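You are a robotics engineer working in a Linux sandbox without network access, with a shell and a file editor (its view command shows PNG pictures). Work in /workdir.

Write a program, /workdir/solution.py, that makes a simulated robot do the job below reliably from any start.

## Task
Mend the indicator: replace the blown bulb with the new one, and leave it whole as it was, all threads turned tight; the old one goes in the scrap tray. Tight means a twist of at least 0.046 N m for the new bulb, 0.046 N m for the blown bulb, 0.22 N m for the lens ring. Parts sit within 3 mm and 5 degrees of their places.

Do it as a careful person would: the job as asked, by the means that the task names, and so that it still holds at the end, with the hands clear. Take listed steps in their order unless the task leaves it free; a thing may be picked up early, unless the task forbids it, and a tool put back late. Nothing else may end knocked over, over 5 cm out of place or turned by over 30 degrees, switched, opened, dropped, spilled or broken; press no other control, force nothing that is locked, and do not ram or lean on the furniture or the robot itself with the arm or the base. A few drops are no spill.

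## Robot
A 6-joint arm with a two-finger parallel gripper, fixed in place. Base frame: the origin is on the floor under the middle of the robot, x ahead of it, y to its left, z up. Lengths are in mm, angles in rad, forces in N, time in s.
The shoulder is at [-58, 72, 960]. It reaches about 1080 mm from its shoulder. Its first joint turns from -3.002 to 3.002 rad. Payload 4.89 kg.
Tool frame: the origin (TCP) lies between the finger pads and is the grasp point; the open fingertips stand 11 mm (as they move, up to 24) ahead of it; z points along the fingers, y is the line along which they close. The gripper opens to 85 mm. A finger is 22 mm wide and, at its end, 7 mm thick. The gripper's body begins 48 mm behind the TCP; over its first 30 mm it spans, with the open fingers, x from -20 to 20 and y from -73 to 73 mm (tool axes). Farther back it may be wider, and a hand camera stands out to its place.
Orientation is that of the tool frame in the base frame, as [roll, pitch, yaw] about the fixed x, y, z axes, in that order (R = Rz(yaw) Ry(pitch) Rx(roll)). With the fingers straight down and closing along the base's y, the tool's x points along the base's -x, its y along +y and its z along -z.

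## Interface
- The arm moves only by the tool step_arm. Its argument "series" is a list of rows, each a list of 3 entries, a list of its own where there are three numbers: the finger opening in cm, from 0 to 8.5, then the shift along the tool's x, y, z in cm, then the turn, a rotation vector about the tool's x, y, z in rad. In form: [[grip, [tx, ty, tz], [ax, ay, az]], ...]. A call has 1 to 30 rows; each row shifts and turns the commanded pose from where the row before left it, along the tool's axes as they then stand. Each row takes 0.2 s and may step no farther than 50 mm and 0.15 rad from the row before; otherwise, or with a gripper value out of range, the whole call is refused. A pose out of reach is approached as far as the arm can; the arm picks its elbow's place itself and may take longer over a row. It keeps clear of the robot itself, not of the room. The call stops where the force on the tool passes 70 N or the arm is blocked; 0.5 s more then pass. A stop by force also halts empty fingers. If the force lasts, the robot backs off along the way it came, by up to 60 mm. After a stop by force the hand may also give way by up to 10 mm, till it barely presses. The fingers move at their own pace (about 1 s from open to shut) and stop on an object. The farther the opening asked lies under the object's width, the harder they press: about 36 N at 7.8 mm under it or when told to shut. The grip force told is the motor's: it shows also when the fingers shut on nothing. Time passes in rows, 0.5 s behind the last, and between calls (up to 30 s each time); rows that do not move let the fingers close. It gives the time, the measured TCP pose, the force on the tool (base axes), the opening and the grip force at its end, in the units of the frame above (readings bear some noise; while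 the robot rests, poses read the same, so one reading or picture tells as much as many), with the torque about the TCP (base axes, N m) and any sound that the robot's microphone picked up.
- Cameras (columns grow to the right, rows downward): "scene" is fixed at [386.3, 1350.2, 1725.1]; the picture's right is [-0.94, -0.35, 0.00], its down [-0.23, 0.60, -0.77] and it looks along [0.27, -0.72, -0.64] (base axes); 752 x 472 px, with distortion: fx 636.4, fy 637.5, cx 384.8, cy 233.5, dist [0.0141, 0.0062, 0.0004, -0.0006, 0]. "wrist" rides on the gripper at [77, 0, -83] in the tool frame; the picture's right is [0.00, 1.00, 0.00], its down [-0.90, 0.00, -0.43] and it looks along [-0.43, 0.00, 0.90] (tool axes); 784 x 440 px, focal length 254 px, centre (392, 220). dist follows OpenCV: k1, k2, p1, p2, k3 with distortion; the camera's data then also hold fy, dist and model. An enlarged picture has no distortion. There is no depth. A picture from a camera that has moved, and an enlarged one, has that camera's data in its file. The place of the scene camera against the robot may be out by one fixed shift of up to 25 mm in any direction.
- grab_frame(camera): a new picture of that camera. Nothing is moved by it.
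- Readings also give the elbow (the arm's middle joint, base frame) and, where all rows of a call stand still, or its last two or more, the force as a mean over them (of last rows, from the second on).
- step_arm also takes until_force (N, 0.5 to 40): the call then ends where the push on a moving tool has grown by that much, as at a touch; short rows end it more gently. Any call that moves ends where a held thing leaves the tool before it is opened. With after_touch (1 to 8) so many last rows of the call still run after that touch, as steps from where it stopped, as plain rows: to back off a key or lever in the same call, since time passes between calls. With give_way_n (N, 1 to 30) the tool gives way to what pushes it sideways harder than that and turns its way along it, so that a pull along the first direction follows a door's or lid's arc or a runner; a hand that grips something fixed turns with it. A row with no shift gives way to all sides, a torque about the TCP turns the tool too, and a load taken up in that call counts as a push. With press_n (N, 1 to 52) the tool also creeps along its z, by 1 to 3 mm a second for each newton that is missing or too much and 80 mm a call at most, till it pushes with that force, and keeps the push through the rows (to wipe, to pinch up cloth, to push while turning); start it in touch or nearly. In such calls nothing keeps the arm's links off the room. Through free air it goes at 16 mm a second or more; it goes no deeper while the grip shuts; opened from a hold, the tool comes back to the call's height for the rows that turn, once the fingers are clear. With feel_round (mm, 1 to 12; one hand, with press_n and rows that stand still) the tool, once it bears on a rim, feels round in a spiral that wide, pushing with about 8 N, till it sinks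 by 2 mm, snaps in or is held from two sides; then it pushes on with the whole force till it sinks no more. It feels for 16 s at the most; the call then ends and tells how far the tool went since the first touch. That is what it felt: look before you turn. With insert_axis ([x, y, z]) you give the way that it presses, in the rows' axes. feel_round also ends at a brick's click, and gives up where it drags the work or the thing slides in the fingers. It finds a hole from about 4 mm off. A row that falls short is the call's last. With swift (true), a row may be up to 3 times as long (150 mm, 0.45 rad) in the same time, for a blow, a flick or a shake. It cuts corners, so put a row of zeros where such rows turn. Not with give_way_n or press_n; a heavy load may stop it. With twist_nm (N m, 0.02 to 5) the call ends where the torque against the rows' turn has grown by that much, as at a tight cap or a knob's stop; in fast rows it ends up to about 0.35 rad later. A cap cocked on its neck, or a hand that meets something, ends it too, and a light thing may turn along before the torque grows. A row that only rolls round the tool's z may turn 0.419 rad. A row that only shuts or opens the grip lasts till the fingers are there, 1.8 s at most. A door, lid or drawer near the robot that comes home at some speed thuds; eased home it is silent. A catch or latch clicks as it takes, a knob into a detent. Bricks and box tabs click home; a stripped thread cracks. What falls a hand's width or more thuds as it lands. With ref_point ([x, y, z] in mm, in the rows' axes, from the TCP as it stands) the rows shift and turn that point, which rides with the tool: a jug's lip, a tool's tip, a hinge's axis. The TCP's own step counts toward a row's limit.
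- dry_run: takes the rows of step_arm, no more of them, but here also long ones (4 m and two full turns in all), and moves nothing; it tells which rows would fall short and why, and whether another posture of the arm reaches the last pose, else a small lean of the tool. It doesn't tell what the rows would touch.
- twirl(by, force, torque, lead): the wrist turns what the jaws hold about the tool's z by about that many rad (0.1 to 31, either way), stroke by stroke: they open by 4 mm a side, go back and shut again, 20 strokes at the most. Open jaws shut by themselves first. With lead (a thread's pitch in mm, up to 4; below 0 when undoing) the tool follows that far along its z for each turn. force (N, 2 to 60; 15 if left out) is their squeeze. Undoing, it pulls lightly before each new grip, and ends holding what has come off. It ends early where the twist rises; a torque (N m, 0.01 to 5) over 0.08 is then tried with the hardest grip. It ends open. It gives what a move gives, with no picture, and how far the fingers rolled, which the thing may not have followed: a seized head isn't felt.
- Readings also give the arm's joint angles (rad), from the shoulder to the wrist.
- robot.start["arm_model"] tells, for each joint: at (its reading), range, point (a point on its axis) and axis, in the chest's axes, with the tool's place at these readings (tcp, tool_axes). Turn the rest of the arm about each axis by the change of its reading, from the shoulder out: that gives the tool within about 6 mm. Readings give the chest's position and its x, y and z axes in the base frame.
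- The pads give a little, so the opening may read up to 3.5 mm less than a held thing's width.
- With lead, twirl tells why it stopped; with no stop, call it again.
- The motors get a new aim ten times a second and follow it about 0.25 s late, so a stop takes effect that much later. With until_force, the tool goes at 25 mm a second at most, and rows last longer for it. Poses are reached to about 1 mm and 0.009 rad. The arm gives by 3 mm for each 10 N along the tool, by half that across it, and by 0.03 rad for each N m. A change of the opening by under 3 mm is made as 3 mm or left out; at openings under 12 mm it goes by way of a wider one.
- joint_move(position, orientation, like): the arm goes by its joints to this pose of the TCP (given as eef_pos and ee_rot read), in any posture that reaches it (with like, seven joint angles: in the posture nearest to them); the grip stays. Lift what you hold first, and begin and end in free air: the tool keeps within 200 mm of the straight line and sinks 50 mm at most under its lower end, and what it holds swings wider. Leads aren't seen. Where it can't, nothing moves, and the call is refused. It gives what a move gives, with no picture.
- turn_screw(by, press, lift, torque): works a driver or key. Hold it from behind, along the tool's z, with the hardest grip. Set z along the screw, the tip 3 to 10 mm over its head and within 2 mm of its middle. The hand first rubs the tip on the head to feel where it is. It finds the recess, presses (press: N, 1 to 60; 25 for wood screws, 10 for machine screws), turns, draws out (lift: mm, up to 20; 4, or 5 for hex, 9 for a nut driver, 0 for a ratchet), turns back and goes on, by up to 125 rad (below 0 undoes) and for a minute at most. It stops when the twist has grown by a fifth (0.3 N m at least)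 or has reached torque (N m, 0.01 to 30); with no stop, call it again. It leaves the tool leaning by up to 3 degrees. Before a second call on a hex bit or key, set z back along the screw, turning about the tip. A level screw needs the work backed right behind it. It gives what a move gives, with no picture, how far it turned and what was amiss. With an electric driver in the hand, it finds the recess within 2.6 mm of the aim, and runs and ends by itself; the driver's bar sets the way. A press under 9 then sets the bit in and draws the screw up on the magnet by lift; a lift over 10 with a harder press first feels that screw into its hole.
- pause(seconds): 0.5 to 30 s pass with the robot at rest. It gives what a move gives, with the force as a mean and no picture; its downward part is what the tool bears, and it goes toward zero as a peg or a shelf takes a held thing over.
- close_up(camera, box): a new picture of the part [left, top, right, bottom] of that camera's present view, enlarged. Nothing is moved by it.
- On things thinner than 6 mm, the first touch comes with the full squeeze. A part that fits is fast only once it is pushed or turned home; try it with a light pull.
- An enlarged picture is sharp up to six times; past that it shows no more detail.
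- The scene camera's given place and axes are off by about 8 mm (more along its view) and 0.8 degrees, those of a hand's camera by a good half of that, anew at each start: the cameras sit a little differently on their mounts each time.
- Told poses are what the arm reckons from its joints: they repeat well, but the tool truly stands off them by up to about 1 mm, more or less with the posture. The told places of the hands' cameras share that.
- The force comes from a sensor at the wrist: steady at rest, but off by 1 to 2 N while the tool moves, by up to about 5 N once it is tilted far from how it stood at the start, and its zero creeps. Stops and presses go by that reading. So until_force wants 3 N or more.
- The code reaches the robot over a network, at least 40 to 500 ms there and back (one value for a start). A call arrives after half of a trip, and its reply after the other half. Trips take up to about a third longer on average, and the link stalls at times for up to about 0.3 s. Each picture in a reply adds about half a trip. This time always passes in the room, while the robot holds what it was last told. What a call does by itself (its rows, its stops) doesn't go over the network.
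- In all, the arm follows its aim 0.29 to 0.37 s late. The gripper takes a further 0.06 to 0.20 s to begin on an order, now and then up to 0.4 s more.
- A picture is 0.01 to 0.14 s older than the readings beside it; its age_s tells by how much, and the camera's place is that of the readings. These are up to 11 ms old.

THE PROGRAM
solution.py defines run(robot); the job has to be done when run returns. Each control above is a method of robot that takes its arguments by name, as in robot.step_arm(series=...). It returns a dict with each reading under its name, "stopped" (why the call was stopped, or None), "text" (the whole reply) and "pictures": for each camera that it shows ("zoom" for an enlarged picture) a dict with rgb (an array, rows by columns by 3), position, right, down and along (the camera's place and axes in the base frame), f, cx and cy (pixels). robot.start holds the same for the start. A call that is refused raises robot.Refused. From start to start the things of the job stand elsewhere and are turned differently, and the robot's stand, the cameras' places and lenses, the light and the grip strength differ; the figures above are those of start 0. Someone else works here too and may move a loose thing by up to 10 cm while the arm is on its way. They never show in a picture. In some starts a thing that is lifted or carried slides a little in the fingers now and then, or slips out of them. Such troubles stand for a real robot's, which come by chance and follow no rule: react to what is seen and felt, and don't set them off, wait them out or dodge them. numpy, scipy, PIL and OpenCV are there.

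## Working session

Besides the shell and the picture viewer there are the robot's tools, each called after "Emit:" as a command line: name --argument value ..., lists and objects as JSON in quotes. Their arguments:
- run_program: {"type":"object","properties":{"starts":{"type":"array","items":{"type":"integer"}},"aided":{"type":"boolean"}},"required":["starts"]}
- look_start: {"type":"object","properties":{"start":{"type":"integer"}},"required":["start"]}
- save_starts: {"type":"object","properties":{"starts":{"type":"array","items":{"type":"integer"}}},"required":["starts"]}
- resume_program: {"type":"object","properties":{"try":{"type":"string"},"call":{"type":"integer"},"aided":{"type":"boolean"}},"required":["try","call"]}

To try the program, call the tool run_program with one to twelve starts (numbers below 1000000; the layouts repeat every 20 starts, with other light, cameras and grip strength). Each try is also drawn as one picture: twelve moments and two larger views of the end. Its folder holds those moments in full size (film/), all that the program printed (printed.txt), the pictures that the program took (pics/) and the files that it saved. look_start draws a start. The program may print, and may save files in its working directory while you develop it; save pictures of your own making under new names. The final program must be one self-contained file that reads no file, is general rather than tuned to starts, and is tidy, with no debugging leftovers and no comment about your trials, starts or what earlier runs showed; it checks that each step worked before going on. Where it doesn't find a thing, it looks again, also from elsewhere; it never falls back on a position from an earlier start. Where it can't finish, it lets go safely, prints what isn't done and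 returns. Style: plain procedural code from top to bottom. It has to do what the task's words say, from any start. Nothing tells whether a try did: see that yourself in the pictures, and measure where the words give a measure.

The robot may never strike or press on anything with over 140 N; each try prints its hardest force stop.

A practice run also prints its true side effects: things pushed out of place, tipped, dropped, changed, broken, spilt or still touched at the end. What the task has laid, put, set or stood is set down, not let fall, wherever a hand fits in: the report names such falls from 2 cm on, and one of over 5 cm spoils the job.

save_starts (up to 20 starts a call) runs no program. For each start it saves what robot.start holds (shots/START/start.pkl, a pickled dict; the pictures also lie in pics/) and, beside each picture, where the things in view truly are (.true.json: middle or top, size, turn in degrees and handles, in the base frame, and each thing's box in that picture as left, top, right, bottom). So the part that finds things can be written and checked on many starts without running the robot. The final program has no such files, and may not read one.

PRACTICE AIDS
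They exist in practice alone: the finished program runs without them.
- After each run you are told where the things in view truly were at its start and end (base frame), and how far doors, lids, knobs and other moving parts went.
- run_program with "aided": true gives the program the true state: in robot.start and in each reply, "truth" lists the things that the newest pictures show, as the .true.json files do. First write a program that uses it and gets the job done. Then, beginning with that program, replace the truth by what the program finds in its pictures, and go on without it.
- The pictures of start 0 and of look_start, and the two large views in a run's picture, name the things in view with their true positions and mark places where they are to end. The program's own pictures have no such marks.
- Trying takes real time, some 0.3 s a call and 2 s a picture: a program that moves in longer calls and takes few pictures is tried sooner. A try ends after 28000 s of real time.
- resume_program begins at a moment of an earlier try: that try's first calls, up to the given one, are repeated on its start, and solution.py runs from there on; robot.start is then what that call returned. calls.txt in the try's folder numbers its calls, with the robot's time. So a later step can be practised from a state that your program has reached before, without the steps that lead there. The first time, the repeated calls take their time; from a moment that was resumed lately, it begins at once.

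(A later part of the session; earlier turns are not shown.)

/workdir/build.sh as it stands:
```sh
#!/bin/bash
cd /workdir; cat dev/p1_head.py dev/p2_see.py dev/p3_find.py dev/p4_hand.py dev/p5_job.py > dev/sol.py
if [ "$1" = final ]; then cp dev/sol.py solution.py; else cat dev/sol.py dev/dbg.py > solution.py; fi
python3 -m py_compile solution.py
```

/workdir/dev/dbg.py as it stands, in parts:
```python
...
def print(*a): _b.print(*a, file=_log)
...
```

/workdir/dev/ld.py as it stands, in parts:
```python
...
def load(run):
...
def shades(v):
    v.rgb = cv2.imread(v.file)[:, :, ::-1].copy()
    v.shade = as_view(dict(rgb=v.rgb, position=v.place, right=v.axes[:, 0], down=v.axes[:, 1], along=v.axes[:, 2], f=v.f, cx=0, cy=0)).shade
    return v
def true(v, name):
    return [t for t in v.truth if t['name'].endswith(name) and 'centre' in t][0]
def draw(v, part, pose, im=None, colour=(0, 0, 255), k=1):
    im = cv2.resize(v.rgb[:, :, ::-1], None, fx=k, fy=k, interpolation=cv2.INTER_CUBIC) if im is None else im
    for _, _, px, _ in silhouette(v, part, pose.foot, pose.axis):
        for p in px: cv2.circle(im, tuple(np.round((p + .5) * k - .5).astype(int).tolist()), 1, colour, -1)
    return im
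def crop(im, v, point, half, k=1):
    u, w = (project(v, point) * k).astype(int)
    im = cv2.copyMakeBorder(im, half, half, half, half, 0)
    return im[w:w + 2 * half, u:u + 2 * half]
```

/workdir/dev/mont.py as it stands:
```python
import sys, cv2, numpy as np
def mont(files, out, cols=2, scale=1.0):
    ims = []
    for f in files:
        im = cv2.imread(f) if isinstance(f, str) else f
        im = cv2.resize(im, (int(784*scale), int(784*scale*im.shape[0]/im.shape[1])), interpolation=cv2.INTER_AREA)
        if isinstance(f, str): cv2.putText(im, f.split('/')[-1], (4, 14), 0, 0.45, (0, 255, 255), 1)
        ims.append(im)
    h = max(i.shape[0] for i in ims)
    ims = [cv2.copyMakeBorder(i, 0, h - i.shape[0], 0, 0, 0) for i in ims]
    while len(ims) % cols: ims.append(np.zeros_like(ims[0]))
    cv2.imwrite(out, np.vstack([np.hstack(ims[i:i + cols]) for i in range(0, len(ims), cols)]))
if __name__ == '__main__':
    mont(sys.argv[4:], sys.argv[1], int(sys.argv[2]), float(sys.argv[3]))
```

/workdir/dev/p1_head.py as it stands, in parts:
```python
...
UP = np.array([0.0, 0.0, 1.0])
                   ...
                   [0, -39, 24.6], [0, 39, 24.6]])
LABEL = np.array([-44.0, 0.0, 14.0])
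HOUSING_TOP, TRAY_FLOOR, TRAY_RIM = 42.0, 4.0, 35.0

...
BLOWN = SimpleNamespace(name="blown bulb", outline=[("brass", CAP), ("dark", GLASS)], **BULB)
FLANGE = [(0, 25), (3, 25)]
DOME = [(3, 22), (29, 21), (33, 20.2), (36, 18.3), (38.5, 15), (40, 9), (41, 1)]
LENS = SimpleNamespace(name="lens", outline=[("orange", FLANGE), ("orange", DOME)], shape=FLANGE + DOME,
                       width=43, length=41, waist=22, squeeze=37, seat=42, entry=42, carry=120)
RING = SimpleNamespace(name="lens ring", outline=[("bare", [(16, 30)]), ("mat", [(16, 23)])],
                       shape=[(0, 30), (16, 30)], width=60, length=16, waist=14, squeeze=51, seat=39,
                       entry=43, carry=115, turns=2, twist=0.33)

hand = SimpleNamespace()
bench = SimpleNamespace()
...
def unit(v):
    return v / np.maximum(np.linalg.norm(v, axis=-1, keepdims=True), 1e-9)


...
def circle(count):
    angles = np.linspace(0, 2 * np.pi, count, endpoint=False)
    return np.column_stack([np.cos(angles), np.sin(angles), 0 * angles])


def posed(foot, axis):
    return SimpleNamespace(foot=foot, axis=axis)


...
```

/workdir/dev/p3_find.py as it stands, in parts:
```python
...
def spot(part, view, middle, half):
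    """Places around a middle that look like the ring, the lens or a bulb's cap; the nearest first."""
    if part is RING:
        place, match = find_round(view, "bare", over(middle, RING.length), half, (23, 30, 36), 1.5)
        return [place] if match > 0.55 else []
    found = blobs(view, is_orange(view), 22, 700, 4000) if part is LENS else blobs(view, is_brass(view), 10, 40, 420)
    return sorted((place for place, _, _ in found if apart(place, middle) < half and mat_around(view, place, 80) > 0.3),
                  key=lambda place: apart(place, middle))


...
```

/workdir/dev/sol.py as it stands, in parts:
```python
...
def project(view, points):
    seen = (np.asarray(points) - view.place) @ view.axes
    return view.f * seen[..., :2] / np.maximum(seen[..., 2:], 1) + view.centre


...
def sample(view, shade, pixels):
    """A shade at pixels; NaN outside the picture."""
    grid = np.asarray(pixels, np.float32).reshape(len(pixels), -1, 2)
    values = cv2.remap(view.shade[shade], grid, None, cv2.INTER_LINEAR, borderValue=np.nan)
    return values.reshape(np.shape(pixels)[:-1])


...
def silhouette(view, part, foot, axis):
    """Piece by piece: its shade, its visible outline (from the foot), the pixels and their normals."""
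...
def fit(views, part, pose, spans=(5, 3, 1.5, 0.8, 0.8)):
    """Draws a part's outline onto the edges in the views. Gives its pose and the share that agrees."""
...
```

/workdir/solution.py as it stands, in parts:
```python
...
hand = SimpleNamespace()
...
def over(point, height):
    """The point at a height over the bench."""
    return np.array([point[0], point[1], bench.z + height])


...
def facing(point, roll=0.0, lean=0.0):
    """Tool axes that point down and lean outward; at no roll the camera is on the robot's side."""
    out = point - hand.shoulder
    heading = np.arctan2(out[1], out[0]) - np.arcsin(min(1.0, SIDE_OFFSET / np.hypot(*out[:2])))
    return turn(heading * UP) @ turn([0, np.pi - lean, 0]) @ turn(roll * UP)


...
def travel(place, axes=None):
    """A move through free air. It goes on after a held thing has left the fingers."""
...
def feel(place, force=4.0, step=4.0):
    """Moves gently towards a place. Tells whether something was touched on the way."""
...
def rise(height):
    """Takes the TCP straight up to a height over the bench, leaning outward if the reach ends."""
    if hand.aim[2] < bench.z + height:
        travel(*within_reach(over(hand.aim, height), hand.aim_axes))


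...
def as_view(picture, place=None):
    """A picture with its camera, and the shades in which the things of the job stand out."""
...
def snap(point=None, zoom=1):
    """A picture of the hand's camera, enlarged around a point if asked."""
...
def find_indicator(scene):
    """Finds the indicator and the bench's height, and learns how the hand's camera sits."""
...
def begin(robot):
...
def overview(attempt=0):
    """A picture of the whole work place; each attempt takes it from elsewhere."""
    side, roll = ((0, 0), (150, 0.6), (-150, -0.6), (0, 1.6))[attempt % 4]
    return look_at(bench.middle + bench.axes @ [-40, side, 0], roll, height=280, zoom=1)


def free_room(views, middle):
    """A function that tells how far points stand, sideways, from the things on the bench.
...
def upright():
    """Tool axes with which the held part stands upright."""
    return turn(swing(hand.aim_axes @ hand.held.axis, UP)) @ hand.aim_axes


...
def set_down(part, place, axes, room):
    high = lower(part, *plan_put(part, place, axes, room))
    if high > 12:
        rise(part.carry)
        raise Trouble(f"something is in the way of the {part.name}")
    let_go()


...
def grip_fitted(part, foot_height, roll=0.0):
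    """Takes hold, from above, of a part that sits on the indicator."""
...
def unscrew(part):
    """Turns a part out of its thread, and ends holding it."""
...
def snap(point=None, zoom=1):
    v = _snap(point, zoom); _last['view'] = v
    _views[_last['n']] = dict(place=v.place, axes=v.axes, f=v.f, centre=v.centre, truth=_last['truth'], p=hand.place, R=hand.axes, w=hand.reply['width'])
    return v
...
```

View /workdir/pics/a.png

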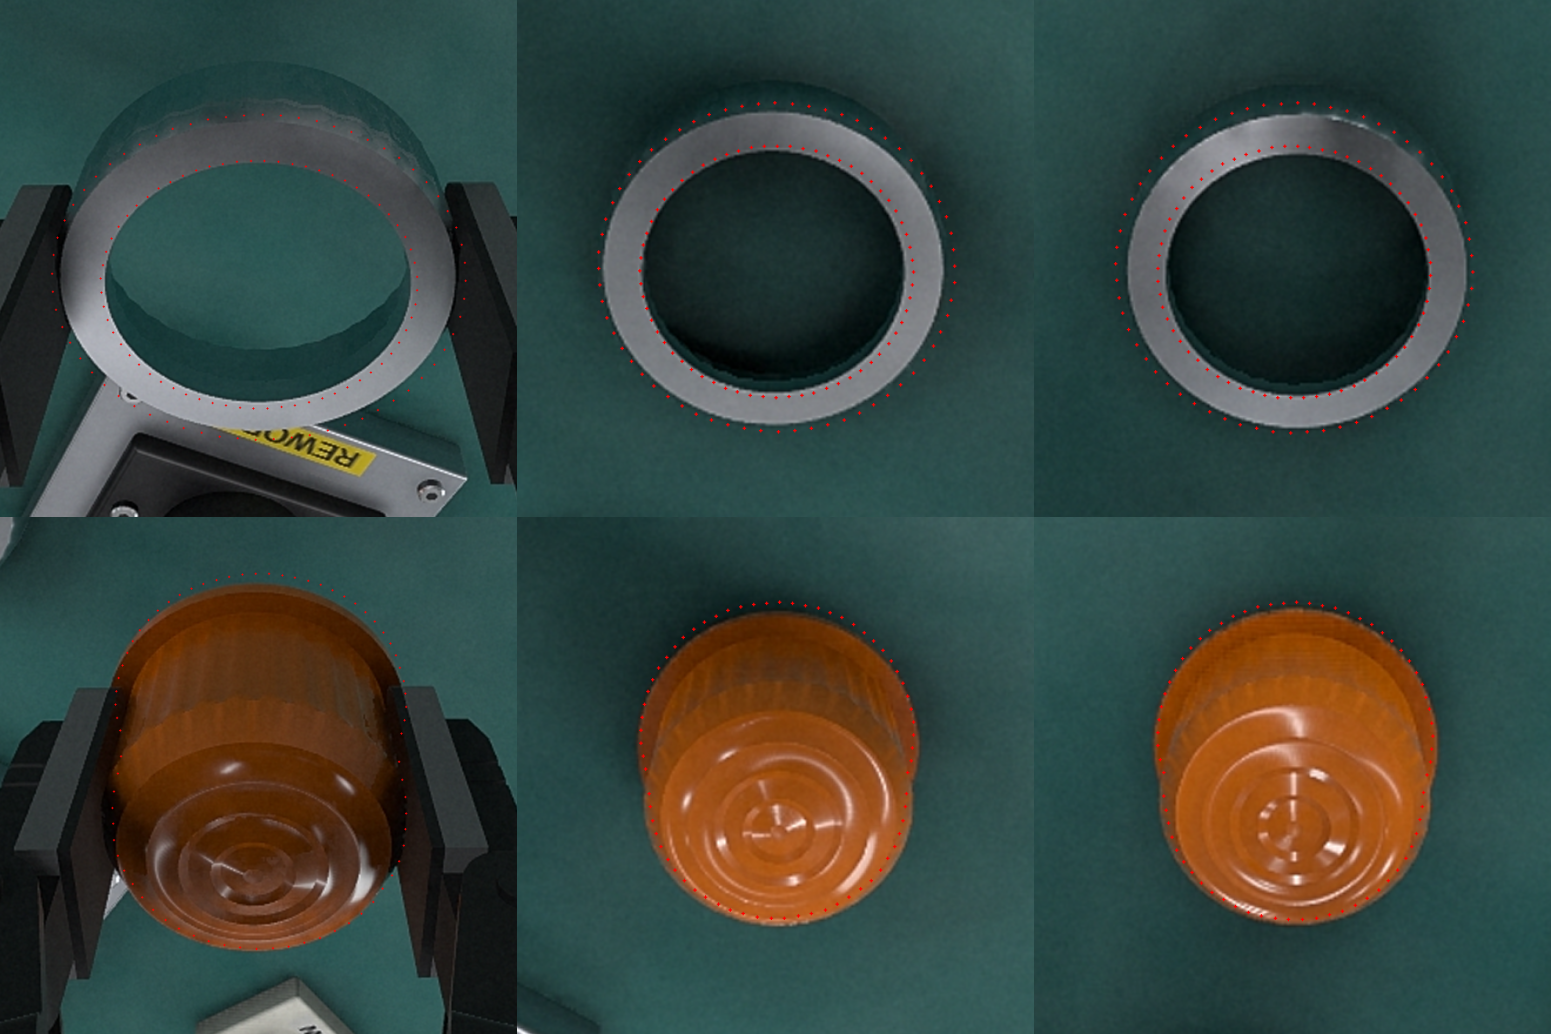

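```bash
cd /workdir; cat > dev/t7.py <<'E'
from ld import *
sets = {'lens': [], 'lens ring': []}
for run in ('017_start0', '017_start1', '017_start5'):
    V = load(run); K = sorted(V)
    for part, ih, on in ((RING, 8, (11, 12, 13)), (LENS, 9, (15, 16, 17))):
        v = shades(V[K[ih]])
        sets[part.name].append(([v], v.p + v.R @ [0, 0, 21 if part is RING else 32.7], -v.R[:, 2], 'hand'))
        vs = [shades(V[K[i]]) for i in on]; c = true(vs[0], part.name)['centre']
        sets[part.name].append((vs, np.array([c[0], c[1], bench.z]), UP, 'mat'))
def residuals(part, S):
    pts = []
    for k, (vs, foot, axis, kind) in enumerate(S):
        for v in vs:
            scale = v.f / np.linalg.norm(foot - v.place); steps = np.arange(-2.5 * scale - 2, 2.5 * scale + 2.1, .25)
            for j, (shade, P, px, nn) in enumerate(silhouette(v, part, foot, axis)):
                val = sample(v, shade, px[:, None] + steps[:, None] * nn[:, None]); drop = np.nan_to_num(val[:, :-8] - val[:, 8:])
                b = drop.argmax(1); ok = drop.max(1) > .1
                for p, e, n in zip(P[ok], (px + steps[4:-4][b, None] * nn)[ok], nn[ok]):
                    s = p @ axis; rad = p - s * axis
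                    pts.append((k, v, s, np.linalg.norm(rad), unit(rad), e, n / scale, shade))
    return pts
# ring
S = sets['lens ring']; x = np.r_[28.5, 16, 22.2, 16, np.zeros(2 * len(S))]
for it in range(3):
    RING.outline = [('bare', [(x[1], x[0])]), ('mat', [(x[3], x[2])])]
    pts = residuals(RING, S)
    def f(x): return np.array([(project(v, S[k][1] + [*x[4 + 2 * k:6 + 2 * k], 0] + (x[0] if sh == 'bare' else x[2]) * u + (x[1] if sh == 'bare' else x[3]) * S[k][2]) - e) @ n for k, v, s, r, u, e, n, sh in pts] + list(x[4:] * .5))
    r = least_squares(f, x, loss='cauchy', f_scale=.3); x = r.x; print(x, np.median(abs(r.fun)))
S = sets['lens']
prof = np.array([(0, 24.3), (3, 24.3), (3, 22), (20, 21.5), (30, 21), (34, 20), (37, 18), (39, 14), (40.3, 8), (41, 1)], float)
off = np.zeros((len(S), 2))
for it in range(4):
    LENS.outline = [('orange', [tuple(p) for p in prof[:2]]), ('orange', [tuple(p) for p in prof[2:]])]
    S2 = [(vs, foot + [*o, 0], a, kind) for (vs, foot, a, kind), o in zip(S, off)]
    pts = residuals(LENS, S2)
    W = []
    for k, v, s, r, u, e, n, sh in pts:
        w = np.zeros(len(prof)); idx = [0, 1] if r > 23 else range(2, len(prof))
        for i in idx: w[i] = np.interp(s, prof[idx, 0], np.eye(len(prof))[i][idx])
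        W.append(w)
    m = len(prof)
    def f(x): return np.array([(project(v, S2[k][1] + [*x[2 * m + 2 * k:2 * m + 2 + 2 * k], 0] + (r + w @ x[:m]) * u + (s + w @ x[m:2 * m]) * S[k][2]) - e) @ n for (k, v, s, r, u, e, n, sh), w in zip(pts, W)] + list(x[:m] * .7) + list(x[m:2 * m] * 1.5) + list((x[2 * m:] + off.ravel()) * 1.))
    r = least_squares(f, np.zeros(2 * m + 2 * len(S)), loss='cauchy', f_scale=.3)
    prof += np.column_stack([r.x[m:2 * m], r.x[:m]]); off += r.x[2 * m:].reshape(-1, 2)
    print(prof.round(1).tolist(), off.ravel(), np.median(abs(r.fun)), np.sum(W, 0).round())
E
python3 dev/t7.py
```

```text
[28.89 15.22 21.81 15.29  0.23  0.65  0.39 -0.55 -0.87  0.2   0.    0.6  -0.96 -0.99 -0.5  -0.29] 0.13459688638375164
[28.89 15.21 21.82 15.28  0.21  0.67  0.39 -0.55 -0.87  0.22  0.01  0.6  -0.95 -0.99 -0.5  -0.29] 0.13567062670202698
[28.89 15.2  21.82 15.28  0.21  0.67  0.39 -0.55 -0.86  0.23  0.    0.6  -0.93 -0.98 -0.5  -0.29] 0.13546751056632148
[[4.6, 25.2], [7.3, 25.4], [3.0, 21.9], [20.0, 23.9], [30.0, 22.2], [32.8, 21.5], [36.9, 18.4], [39.0, 14.0], [40.3, 8.0], [41.0, 1.0]] [ 0.47  0.3   0.11  0.19  0.57  0.88  0.36 -0.62  0.38  1.63 -0.53 -0.67] 0.14047398516811418 [318. 127.   0.  14. 104. 226.  50.   0.   0.   0.]
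[[4.6, 25.3], [5.5, 25.4], [3.0, 21.9], [20.0, 23.8], [30.0, 22.2], [32.6, 21.5], [36.9, 18.5], [39.0, 14.0], [40.3, 8.0], [41.0, 1.0]] [ 0.41  0.29  0.13  0.2   0.46  0.85  0.35 -0.63  0.28  1.56 -0.5  -0.68] 0.13282153991960421 [267. 193.   0.   6.  57. 233.  48.   0.   0.   0.]
[[4.7, 25.3], [5.5, 25.4], [3.0, 21.9], [20.0, 23.4], [30.0, 22.2], [32.6, 21.6], [36.9, 18.5], [39.0, 14.0], [40.3, 8.0], [41.0, 1.0]] [ 0.45  0.24  0.12  0.21  0.54  0.83  0.35 -0.63  0.27  1.54 -0.53 -0.7 ] 0.12458513984999783 [181. 284.   0.   7.  68. 230.  51.   0.   0.   0.]
[[4.7, 25.3], [6.5, 25.5], [3.0, 21.9], [20.0, 23.0], [30.1, 22.2], [32.6, 21.6], [36.9, 18.5], [39.0, 14.0], [40.3, 8.0], [41.0, 1.0]] [ 0.41  0.26  0.13  0.2   0.49  0.84  0.34 -0.62  0.22  1.56 -0.53 -0.69] 0.13208026643989565 [209. 228.   0.  11.  83. 236.  50.   0.   0.   0.]
```

```bash
cd /workdir; ./build.sh; cat >> solution.py <<'E'
def _run(robot):
    begin(robot)
    find_indicator(as_view(robot.start["pictures"]["scene"]))
    room = free_room([overview()], bench.middle)
    def side(point, back=25):
        axes = facing(point, 0, 0.85)
        travel(over(point, 140), axes)
        travel(point + [0, 0, 22] - back * unit(axes[:, 2] * [1, 1, 0]) + 45 * UP, axes)
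        snap(point + 20 * UP, 3.5)
        rise(140)
    unscrew(RING); feel(over(hand.aim, RING.carry), 8)
    pr = bench.middle + [-130, -70, 0]; pl = bench.middle + [-130, 70, 0]
    set_down(RING, pr, upright(), room); hand.opening = 85
    side(over(bench.middle, 25), 45)
    grip_fitted(LENS, LENS.seat); feel(over(hand.aim, LENS.carry), 8)
    set_down(LENS, pl, upright(), room); hand.opening = 85
    side(over(bench.middle, 25), 45)
    side(pl); side(pr)
E
```

```text
(no output)
```

Emit:
run_program --starts '[1]' --aided true

```text
start 1: the program ran to its end; ended at 172 s after 73 calls; force stops 0; side effects: none; picture: runs/018_start1/film.png
truly, at the start (base frame, mm): indicator lens middle [650.0, 400.0, 802.0], turned -90.0 degrees; new bulb middle [619.0, 494.0, 751.0], turned -126.0 degrees; lens ring middle [650.0, 400.0, 787.0], turned -90.0 degrees; scrap tray top [670.0, 160.0, 744.0], turned -90.0 degrees
truly, at the end (base frame, mm): indicator lens middle [520.0, 469.0, 760.0], turned -75.0 degrees; new bulb middle [619.0, 494.0, 751.0], turned -126.0 degrees; lens ring middle [521.0, 330.0, 748.0], turned -103.0 degrees; blown bulb middle [650.0, 400.0, 790.0], turned -90.0 degrees; scrap tray top [670.0, 160.0, 744.0], turned -90.0 degrees; scrap tray middle [670.0, 160.0, 757.0], turned -90.0 degrees; spare holder middle [660.0, 590.0, 754.0], turned -90.0 degrees; leaflet middle [903.0, 320.0, 873.0], turned -95.0 degrees
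```

```bash
cd /workdir; cat > dev/t8.py <<'E'
from ld import *
V = load('018_start1'); K = sorted(V); ims = []
print(bench.middle)
for n, name in zip(K[-4:], ('lens', 'blown bulb', 'lens', 'lens ring')):
    v = shades(V[n]); c = np.array(true(v, name)['centre']); c[2] = 740
    im = (255 * (cv2.resize(v.rgb[:, :, ::-1], None, fx=2, fy=2, interpolation=cv2.INTER_CUBIC) / 255.) ** .7).astype(np.uint8)
    side = unit(np.cross(c - v.place, UP)); z0 = 30 if n in K[-4:-2] else 0
    for z in range(z0, z0 + 60, 5):
        for r in (-30, -25, -20, 20, 25, 30):
            cv2.circle(im, tuple(np.round(project(v, c + z * UP + r * side) * 2 + .5).astype(int).tolist()), 2 if z % 10 else 3, (0, 0, 255) if z % 10 else (0, 255, 255), -1)
    ims.append(crop(im, v, c + (z0 + 20) * UP, 330, 2))
mont(ims, 'pics/a.png', 2, 0.85)
E
python3 dev/t8.py
```

```text
[650.29 399.67 741.  ]
```

View /workdir/pics/a.png

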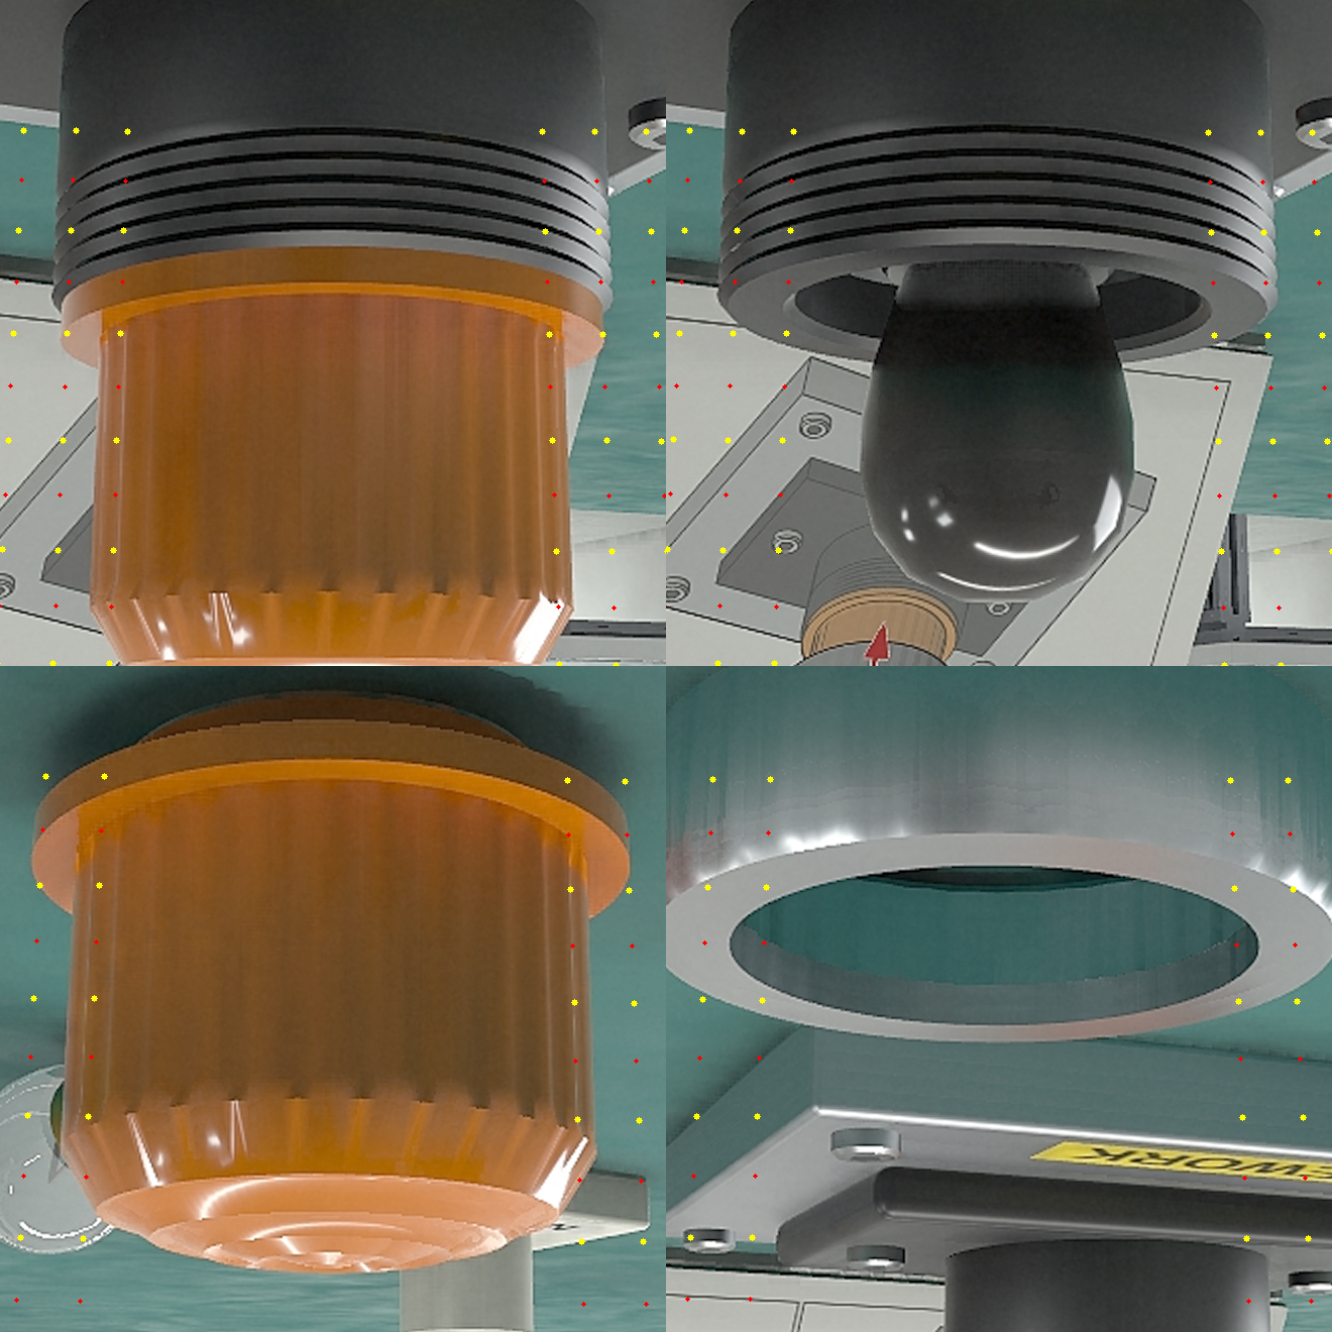

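```bash
cd /workdir; python3 - <<'E'
s=open('dev/p1_head.py').read()
s=s.replace('16.6','17.3').replace('24.6','25.3').replace('[-44.0, 0.0, 14.0]','[-42.0, 0.0, 14.0]').replace('= 42.0, 4.0, 35.0','= 46.5, 4.0, 35.0')
a=s.index('FLANGE = '); b=s.index('hand = SimpleNamespace()')
s=s[:a]+'''SPIGOT, FLANGE = [(0, 19), (5, 19)], [(4.8, 25.2), (7.5, 25.2)]
DOME = [(7.5, 21.8), (33, 21.9), (37.7, 18.5), (39.5, 14), (41, 5)]
LENS = SimpleNamespace(name="lens", outline=[("orange", piece) for piece in (SPIGOT, FLANGE, DOME)],
                       shape=SPIGOT + FLANGE + DOME, width=43, length=41, waist=23, squeeze=37, seat=42,
                       entry=42, carry=120)
RING = SimpleNamespace(name="lens ring", outline=[("bare", [(16, 28.9)]), ("mat", [(16, 21.8)])],
                       shape=[(0, 30), (16, 30)], width=60, length=16, waist=14, squeeze=51, seat=39,
                       entry=43, carry=115, turns=2, twist=0.33)

'''+s[b:]
open('dev/p1_head.py','w').write(s)
s=open('dev/p3_find.py').read()
s=s.replace('(23, 30, 36), 1.5','(22, 29, 36), 1.5')
open('dev/p3_find.py','w').write(s)
E
./build.sh; cat > dev/t9.py <<'E'
from ld import *
for run in ('017_start0', '017_start1', '017_start5', '017_start9'):
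    V = load(run); K = sorted(V)
    for part, ih, on in ((RING, 8, (11, 12, 13)), (LENS, 9, (15, 16, 17))):
        v = shades(V[K[ih]])
        for d in ([0, 0, 0], [3, 0, 3]):
            p = fit([v], part, posed(v.p + v.R @ (np.array([0, 0, 21 if part is RING else 32.7]) + d), -v.R[:, 2]))
            print(run, part.name, 'hand', v.R.T @ (p.foot - v.p), (v.R.T @ p.axis)[:2] * 57.3, '%.2f' % p.share)
        if len(K) < 17: continue
        vs = [shades(V[K[i]]) for i in on]; c = true(vs[0], part.name)['centre']
        p = fit(vs, part, posed(np.array([c[0], c[1], 740]), UP))
        print(run, part.name, '   mat', p.foot - [c[0], c[1], 740], p.axis[:2] * 57.3, '%.2f' % p.share, bench.z)
E
python3 dev/t9.py
```

```text
017_start0 lens ring hand [ 0.61  0.23 20.31] [0.02 0.42] 0.64
017_start0 lens ring hand [ 0.66  0.23 20.29] [-0.04  0.45] 0.64
017_start0 lens ring    mat [ 0.41 -0.56 -0.29] [-0.03  0.02] 1.00 740.461105073977
017_start0 lens hand [-2.59 -0.08 30.66] [13.91  0.39] 0.74
017_start0 lens hand [-1.66 -0.71 33.8 ] [2.82 4.1 ] 0.77
017_start0 lens    mat [ 0.14  0.22 -0.46] [-0.03  0.03] 1.00 740.461105073977
017_start1 lens ring hand [ 1.17  0.5  21.22] [-0.07  0.37] 0.64
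017_start1 lens ring hand [ 1.07  0.5  21.32] [-0.01  0.35] 0.64
017_start1 lens ring    mat [-0.    0.59  0.4 ] [ 0.04 -0.03] 1.00 740.9429186364575
017_start1 lens hand [-3.08  0.36 30.69] [14.34  0.31] 0.75
017_start1 lens hand [-3.11  0.38 30.69] [14.45  0.23] 0.75
017_start1 lens    mat [ 0.37 -0.72  0.02] [0.02 0.32] 1.00 740.9429186364575
017_start5 lens ring hand [ 2.08  0.21 20.91] [-0.42  0.17] 0.65
017_start5 lens ring hand [ 2.06  0.22 20.93] [-0.41  0.16] 0.65
017_start5 lens ring    mat [-0.47 -0.29 -0.49] [-0.01 -0.01] 0.93 740.5048869395677
017_start5 lens hand [-1.88  1.17 31.59] [ 4.46 -4.76] 0.73
017_start5 lens hand [-3.85  1.2  33.72] [ 9.71 -4.33] 0.77
017_start5 lens    mat [-0.41 -0.7  -0.47] [-0.39  0.05] 1.00 740.5048869395677
017_start9 lens ring hand [ 1.22 -0.05 21.54] [-0.05  0.03] 0.64
017_start9 lens ring hand [ 1.21 -0.05 21.55] [-0.05  0.06] 0.64
017_start9 lens hand [-2.19 -0.15 31.32] [12.76 -0.  ] 0.78
017_start9 lens hand [-2.21 -0.09 31.27] [12.89 -0.17] 0.77
```

```bash
cd /workdir; cat > dev/t10.py <<'E'
from ld import *
ims = []
for run in ('017_start1', '017_start5'):
    V = load(run); K = sorted(V)
    for part, ih, sh in ((RING, 8, 'bare'), (LENS, 9, 'orange')):
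        v = shades(V[K[ih]]); p0 = posed(v.p + v.R @ [0, 0, 21 if part is RING else 32.7], -v.R[:, 2])
        g = cv2.cvtColor(np.clip(128 + 160 * v.shade[sh], 0, 255).astype(np.uint8), cv2.COLOR_GRAY2BGR)
        g = cv2.resize(g, None, fx=2, fy=2)
        im = draw(v, part, fit([v], part, p0), draw(v, part, p0, g, (0, 255, 0), 2), k=2)
        ims.append(crop(im, v, p0.foot + part.length / 2 * UP, 330, 2))
mont(ims, 'pics/a.png', 2, 0.75)
E
python3 dev/t10.py
```

```text
(no output)
```

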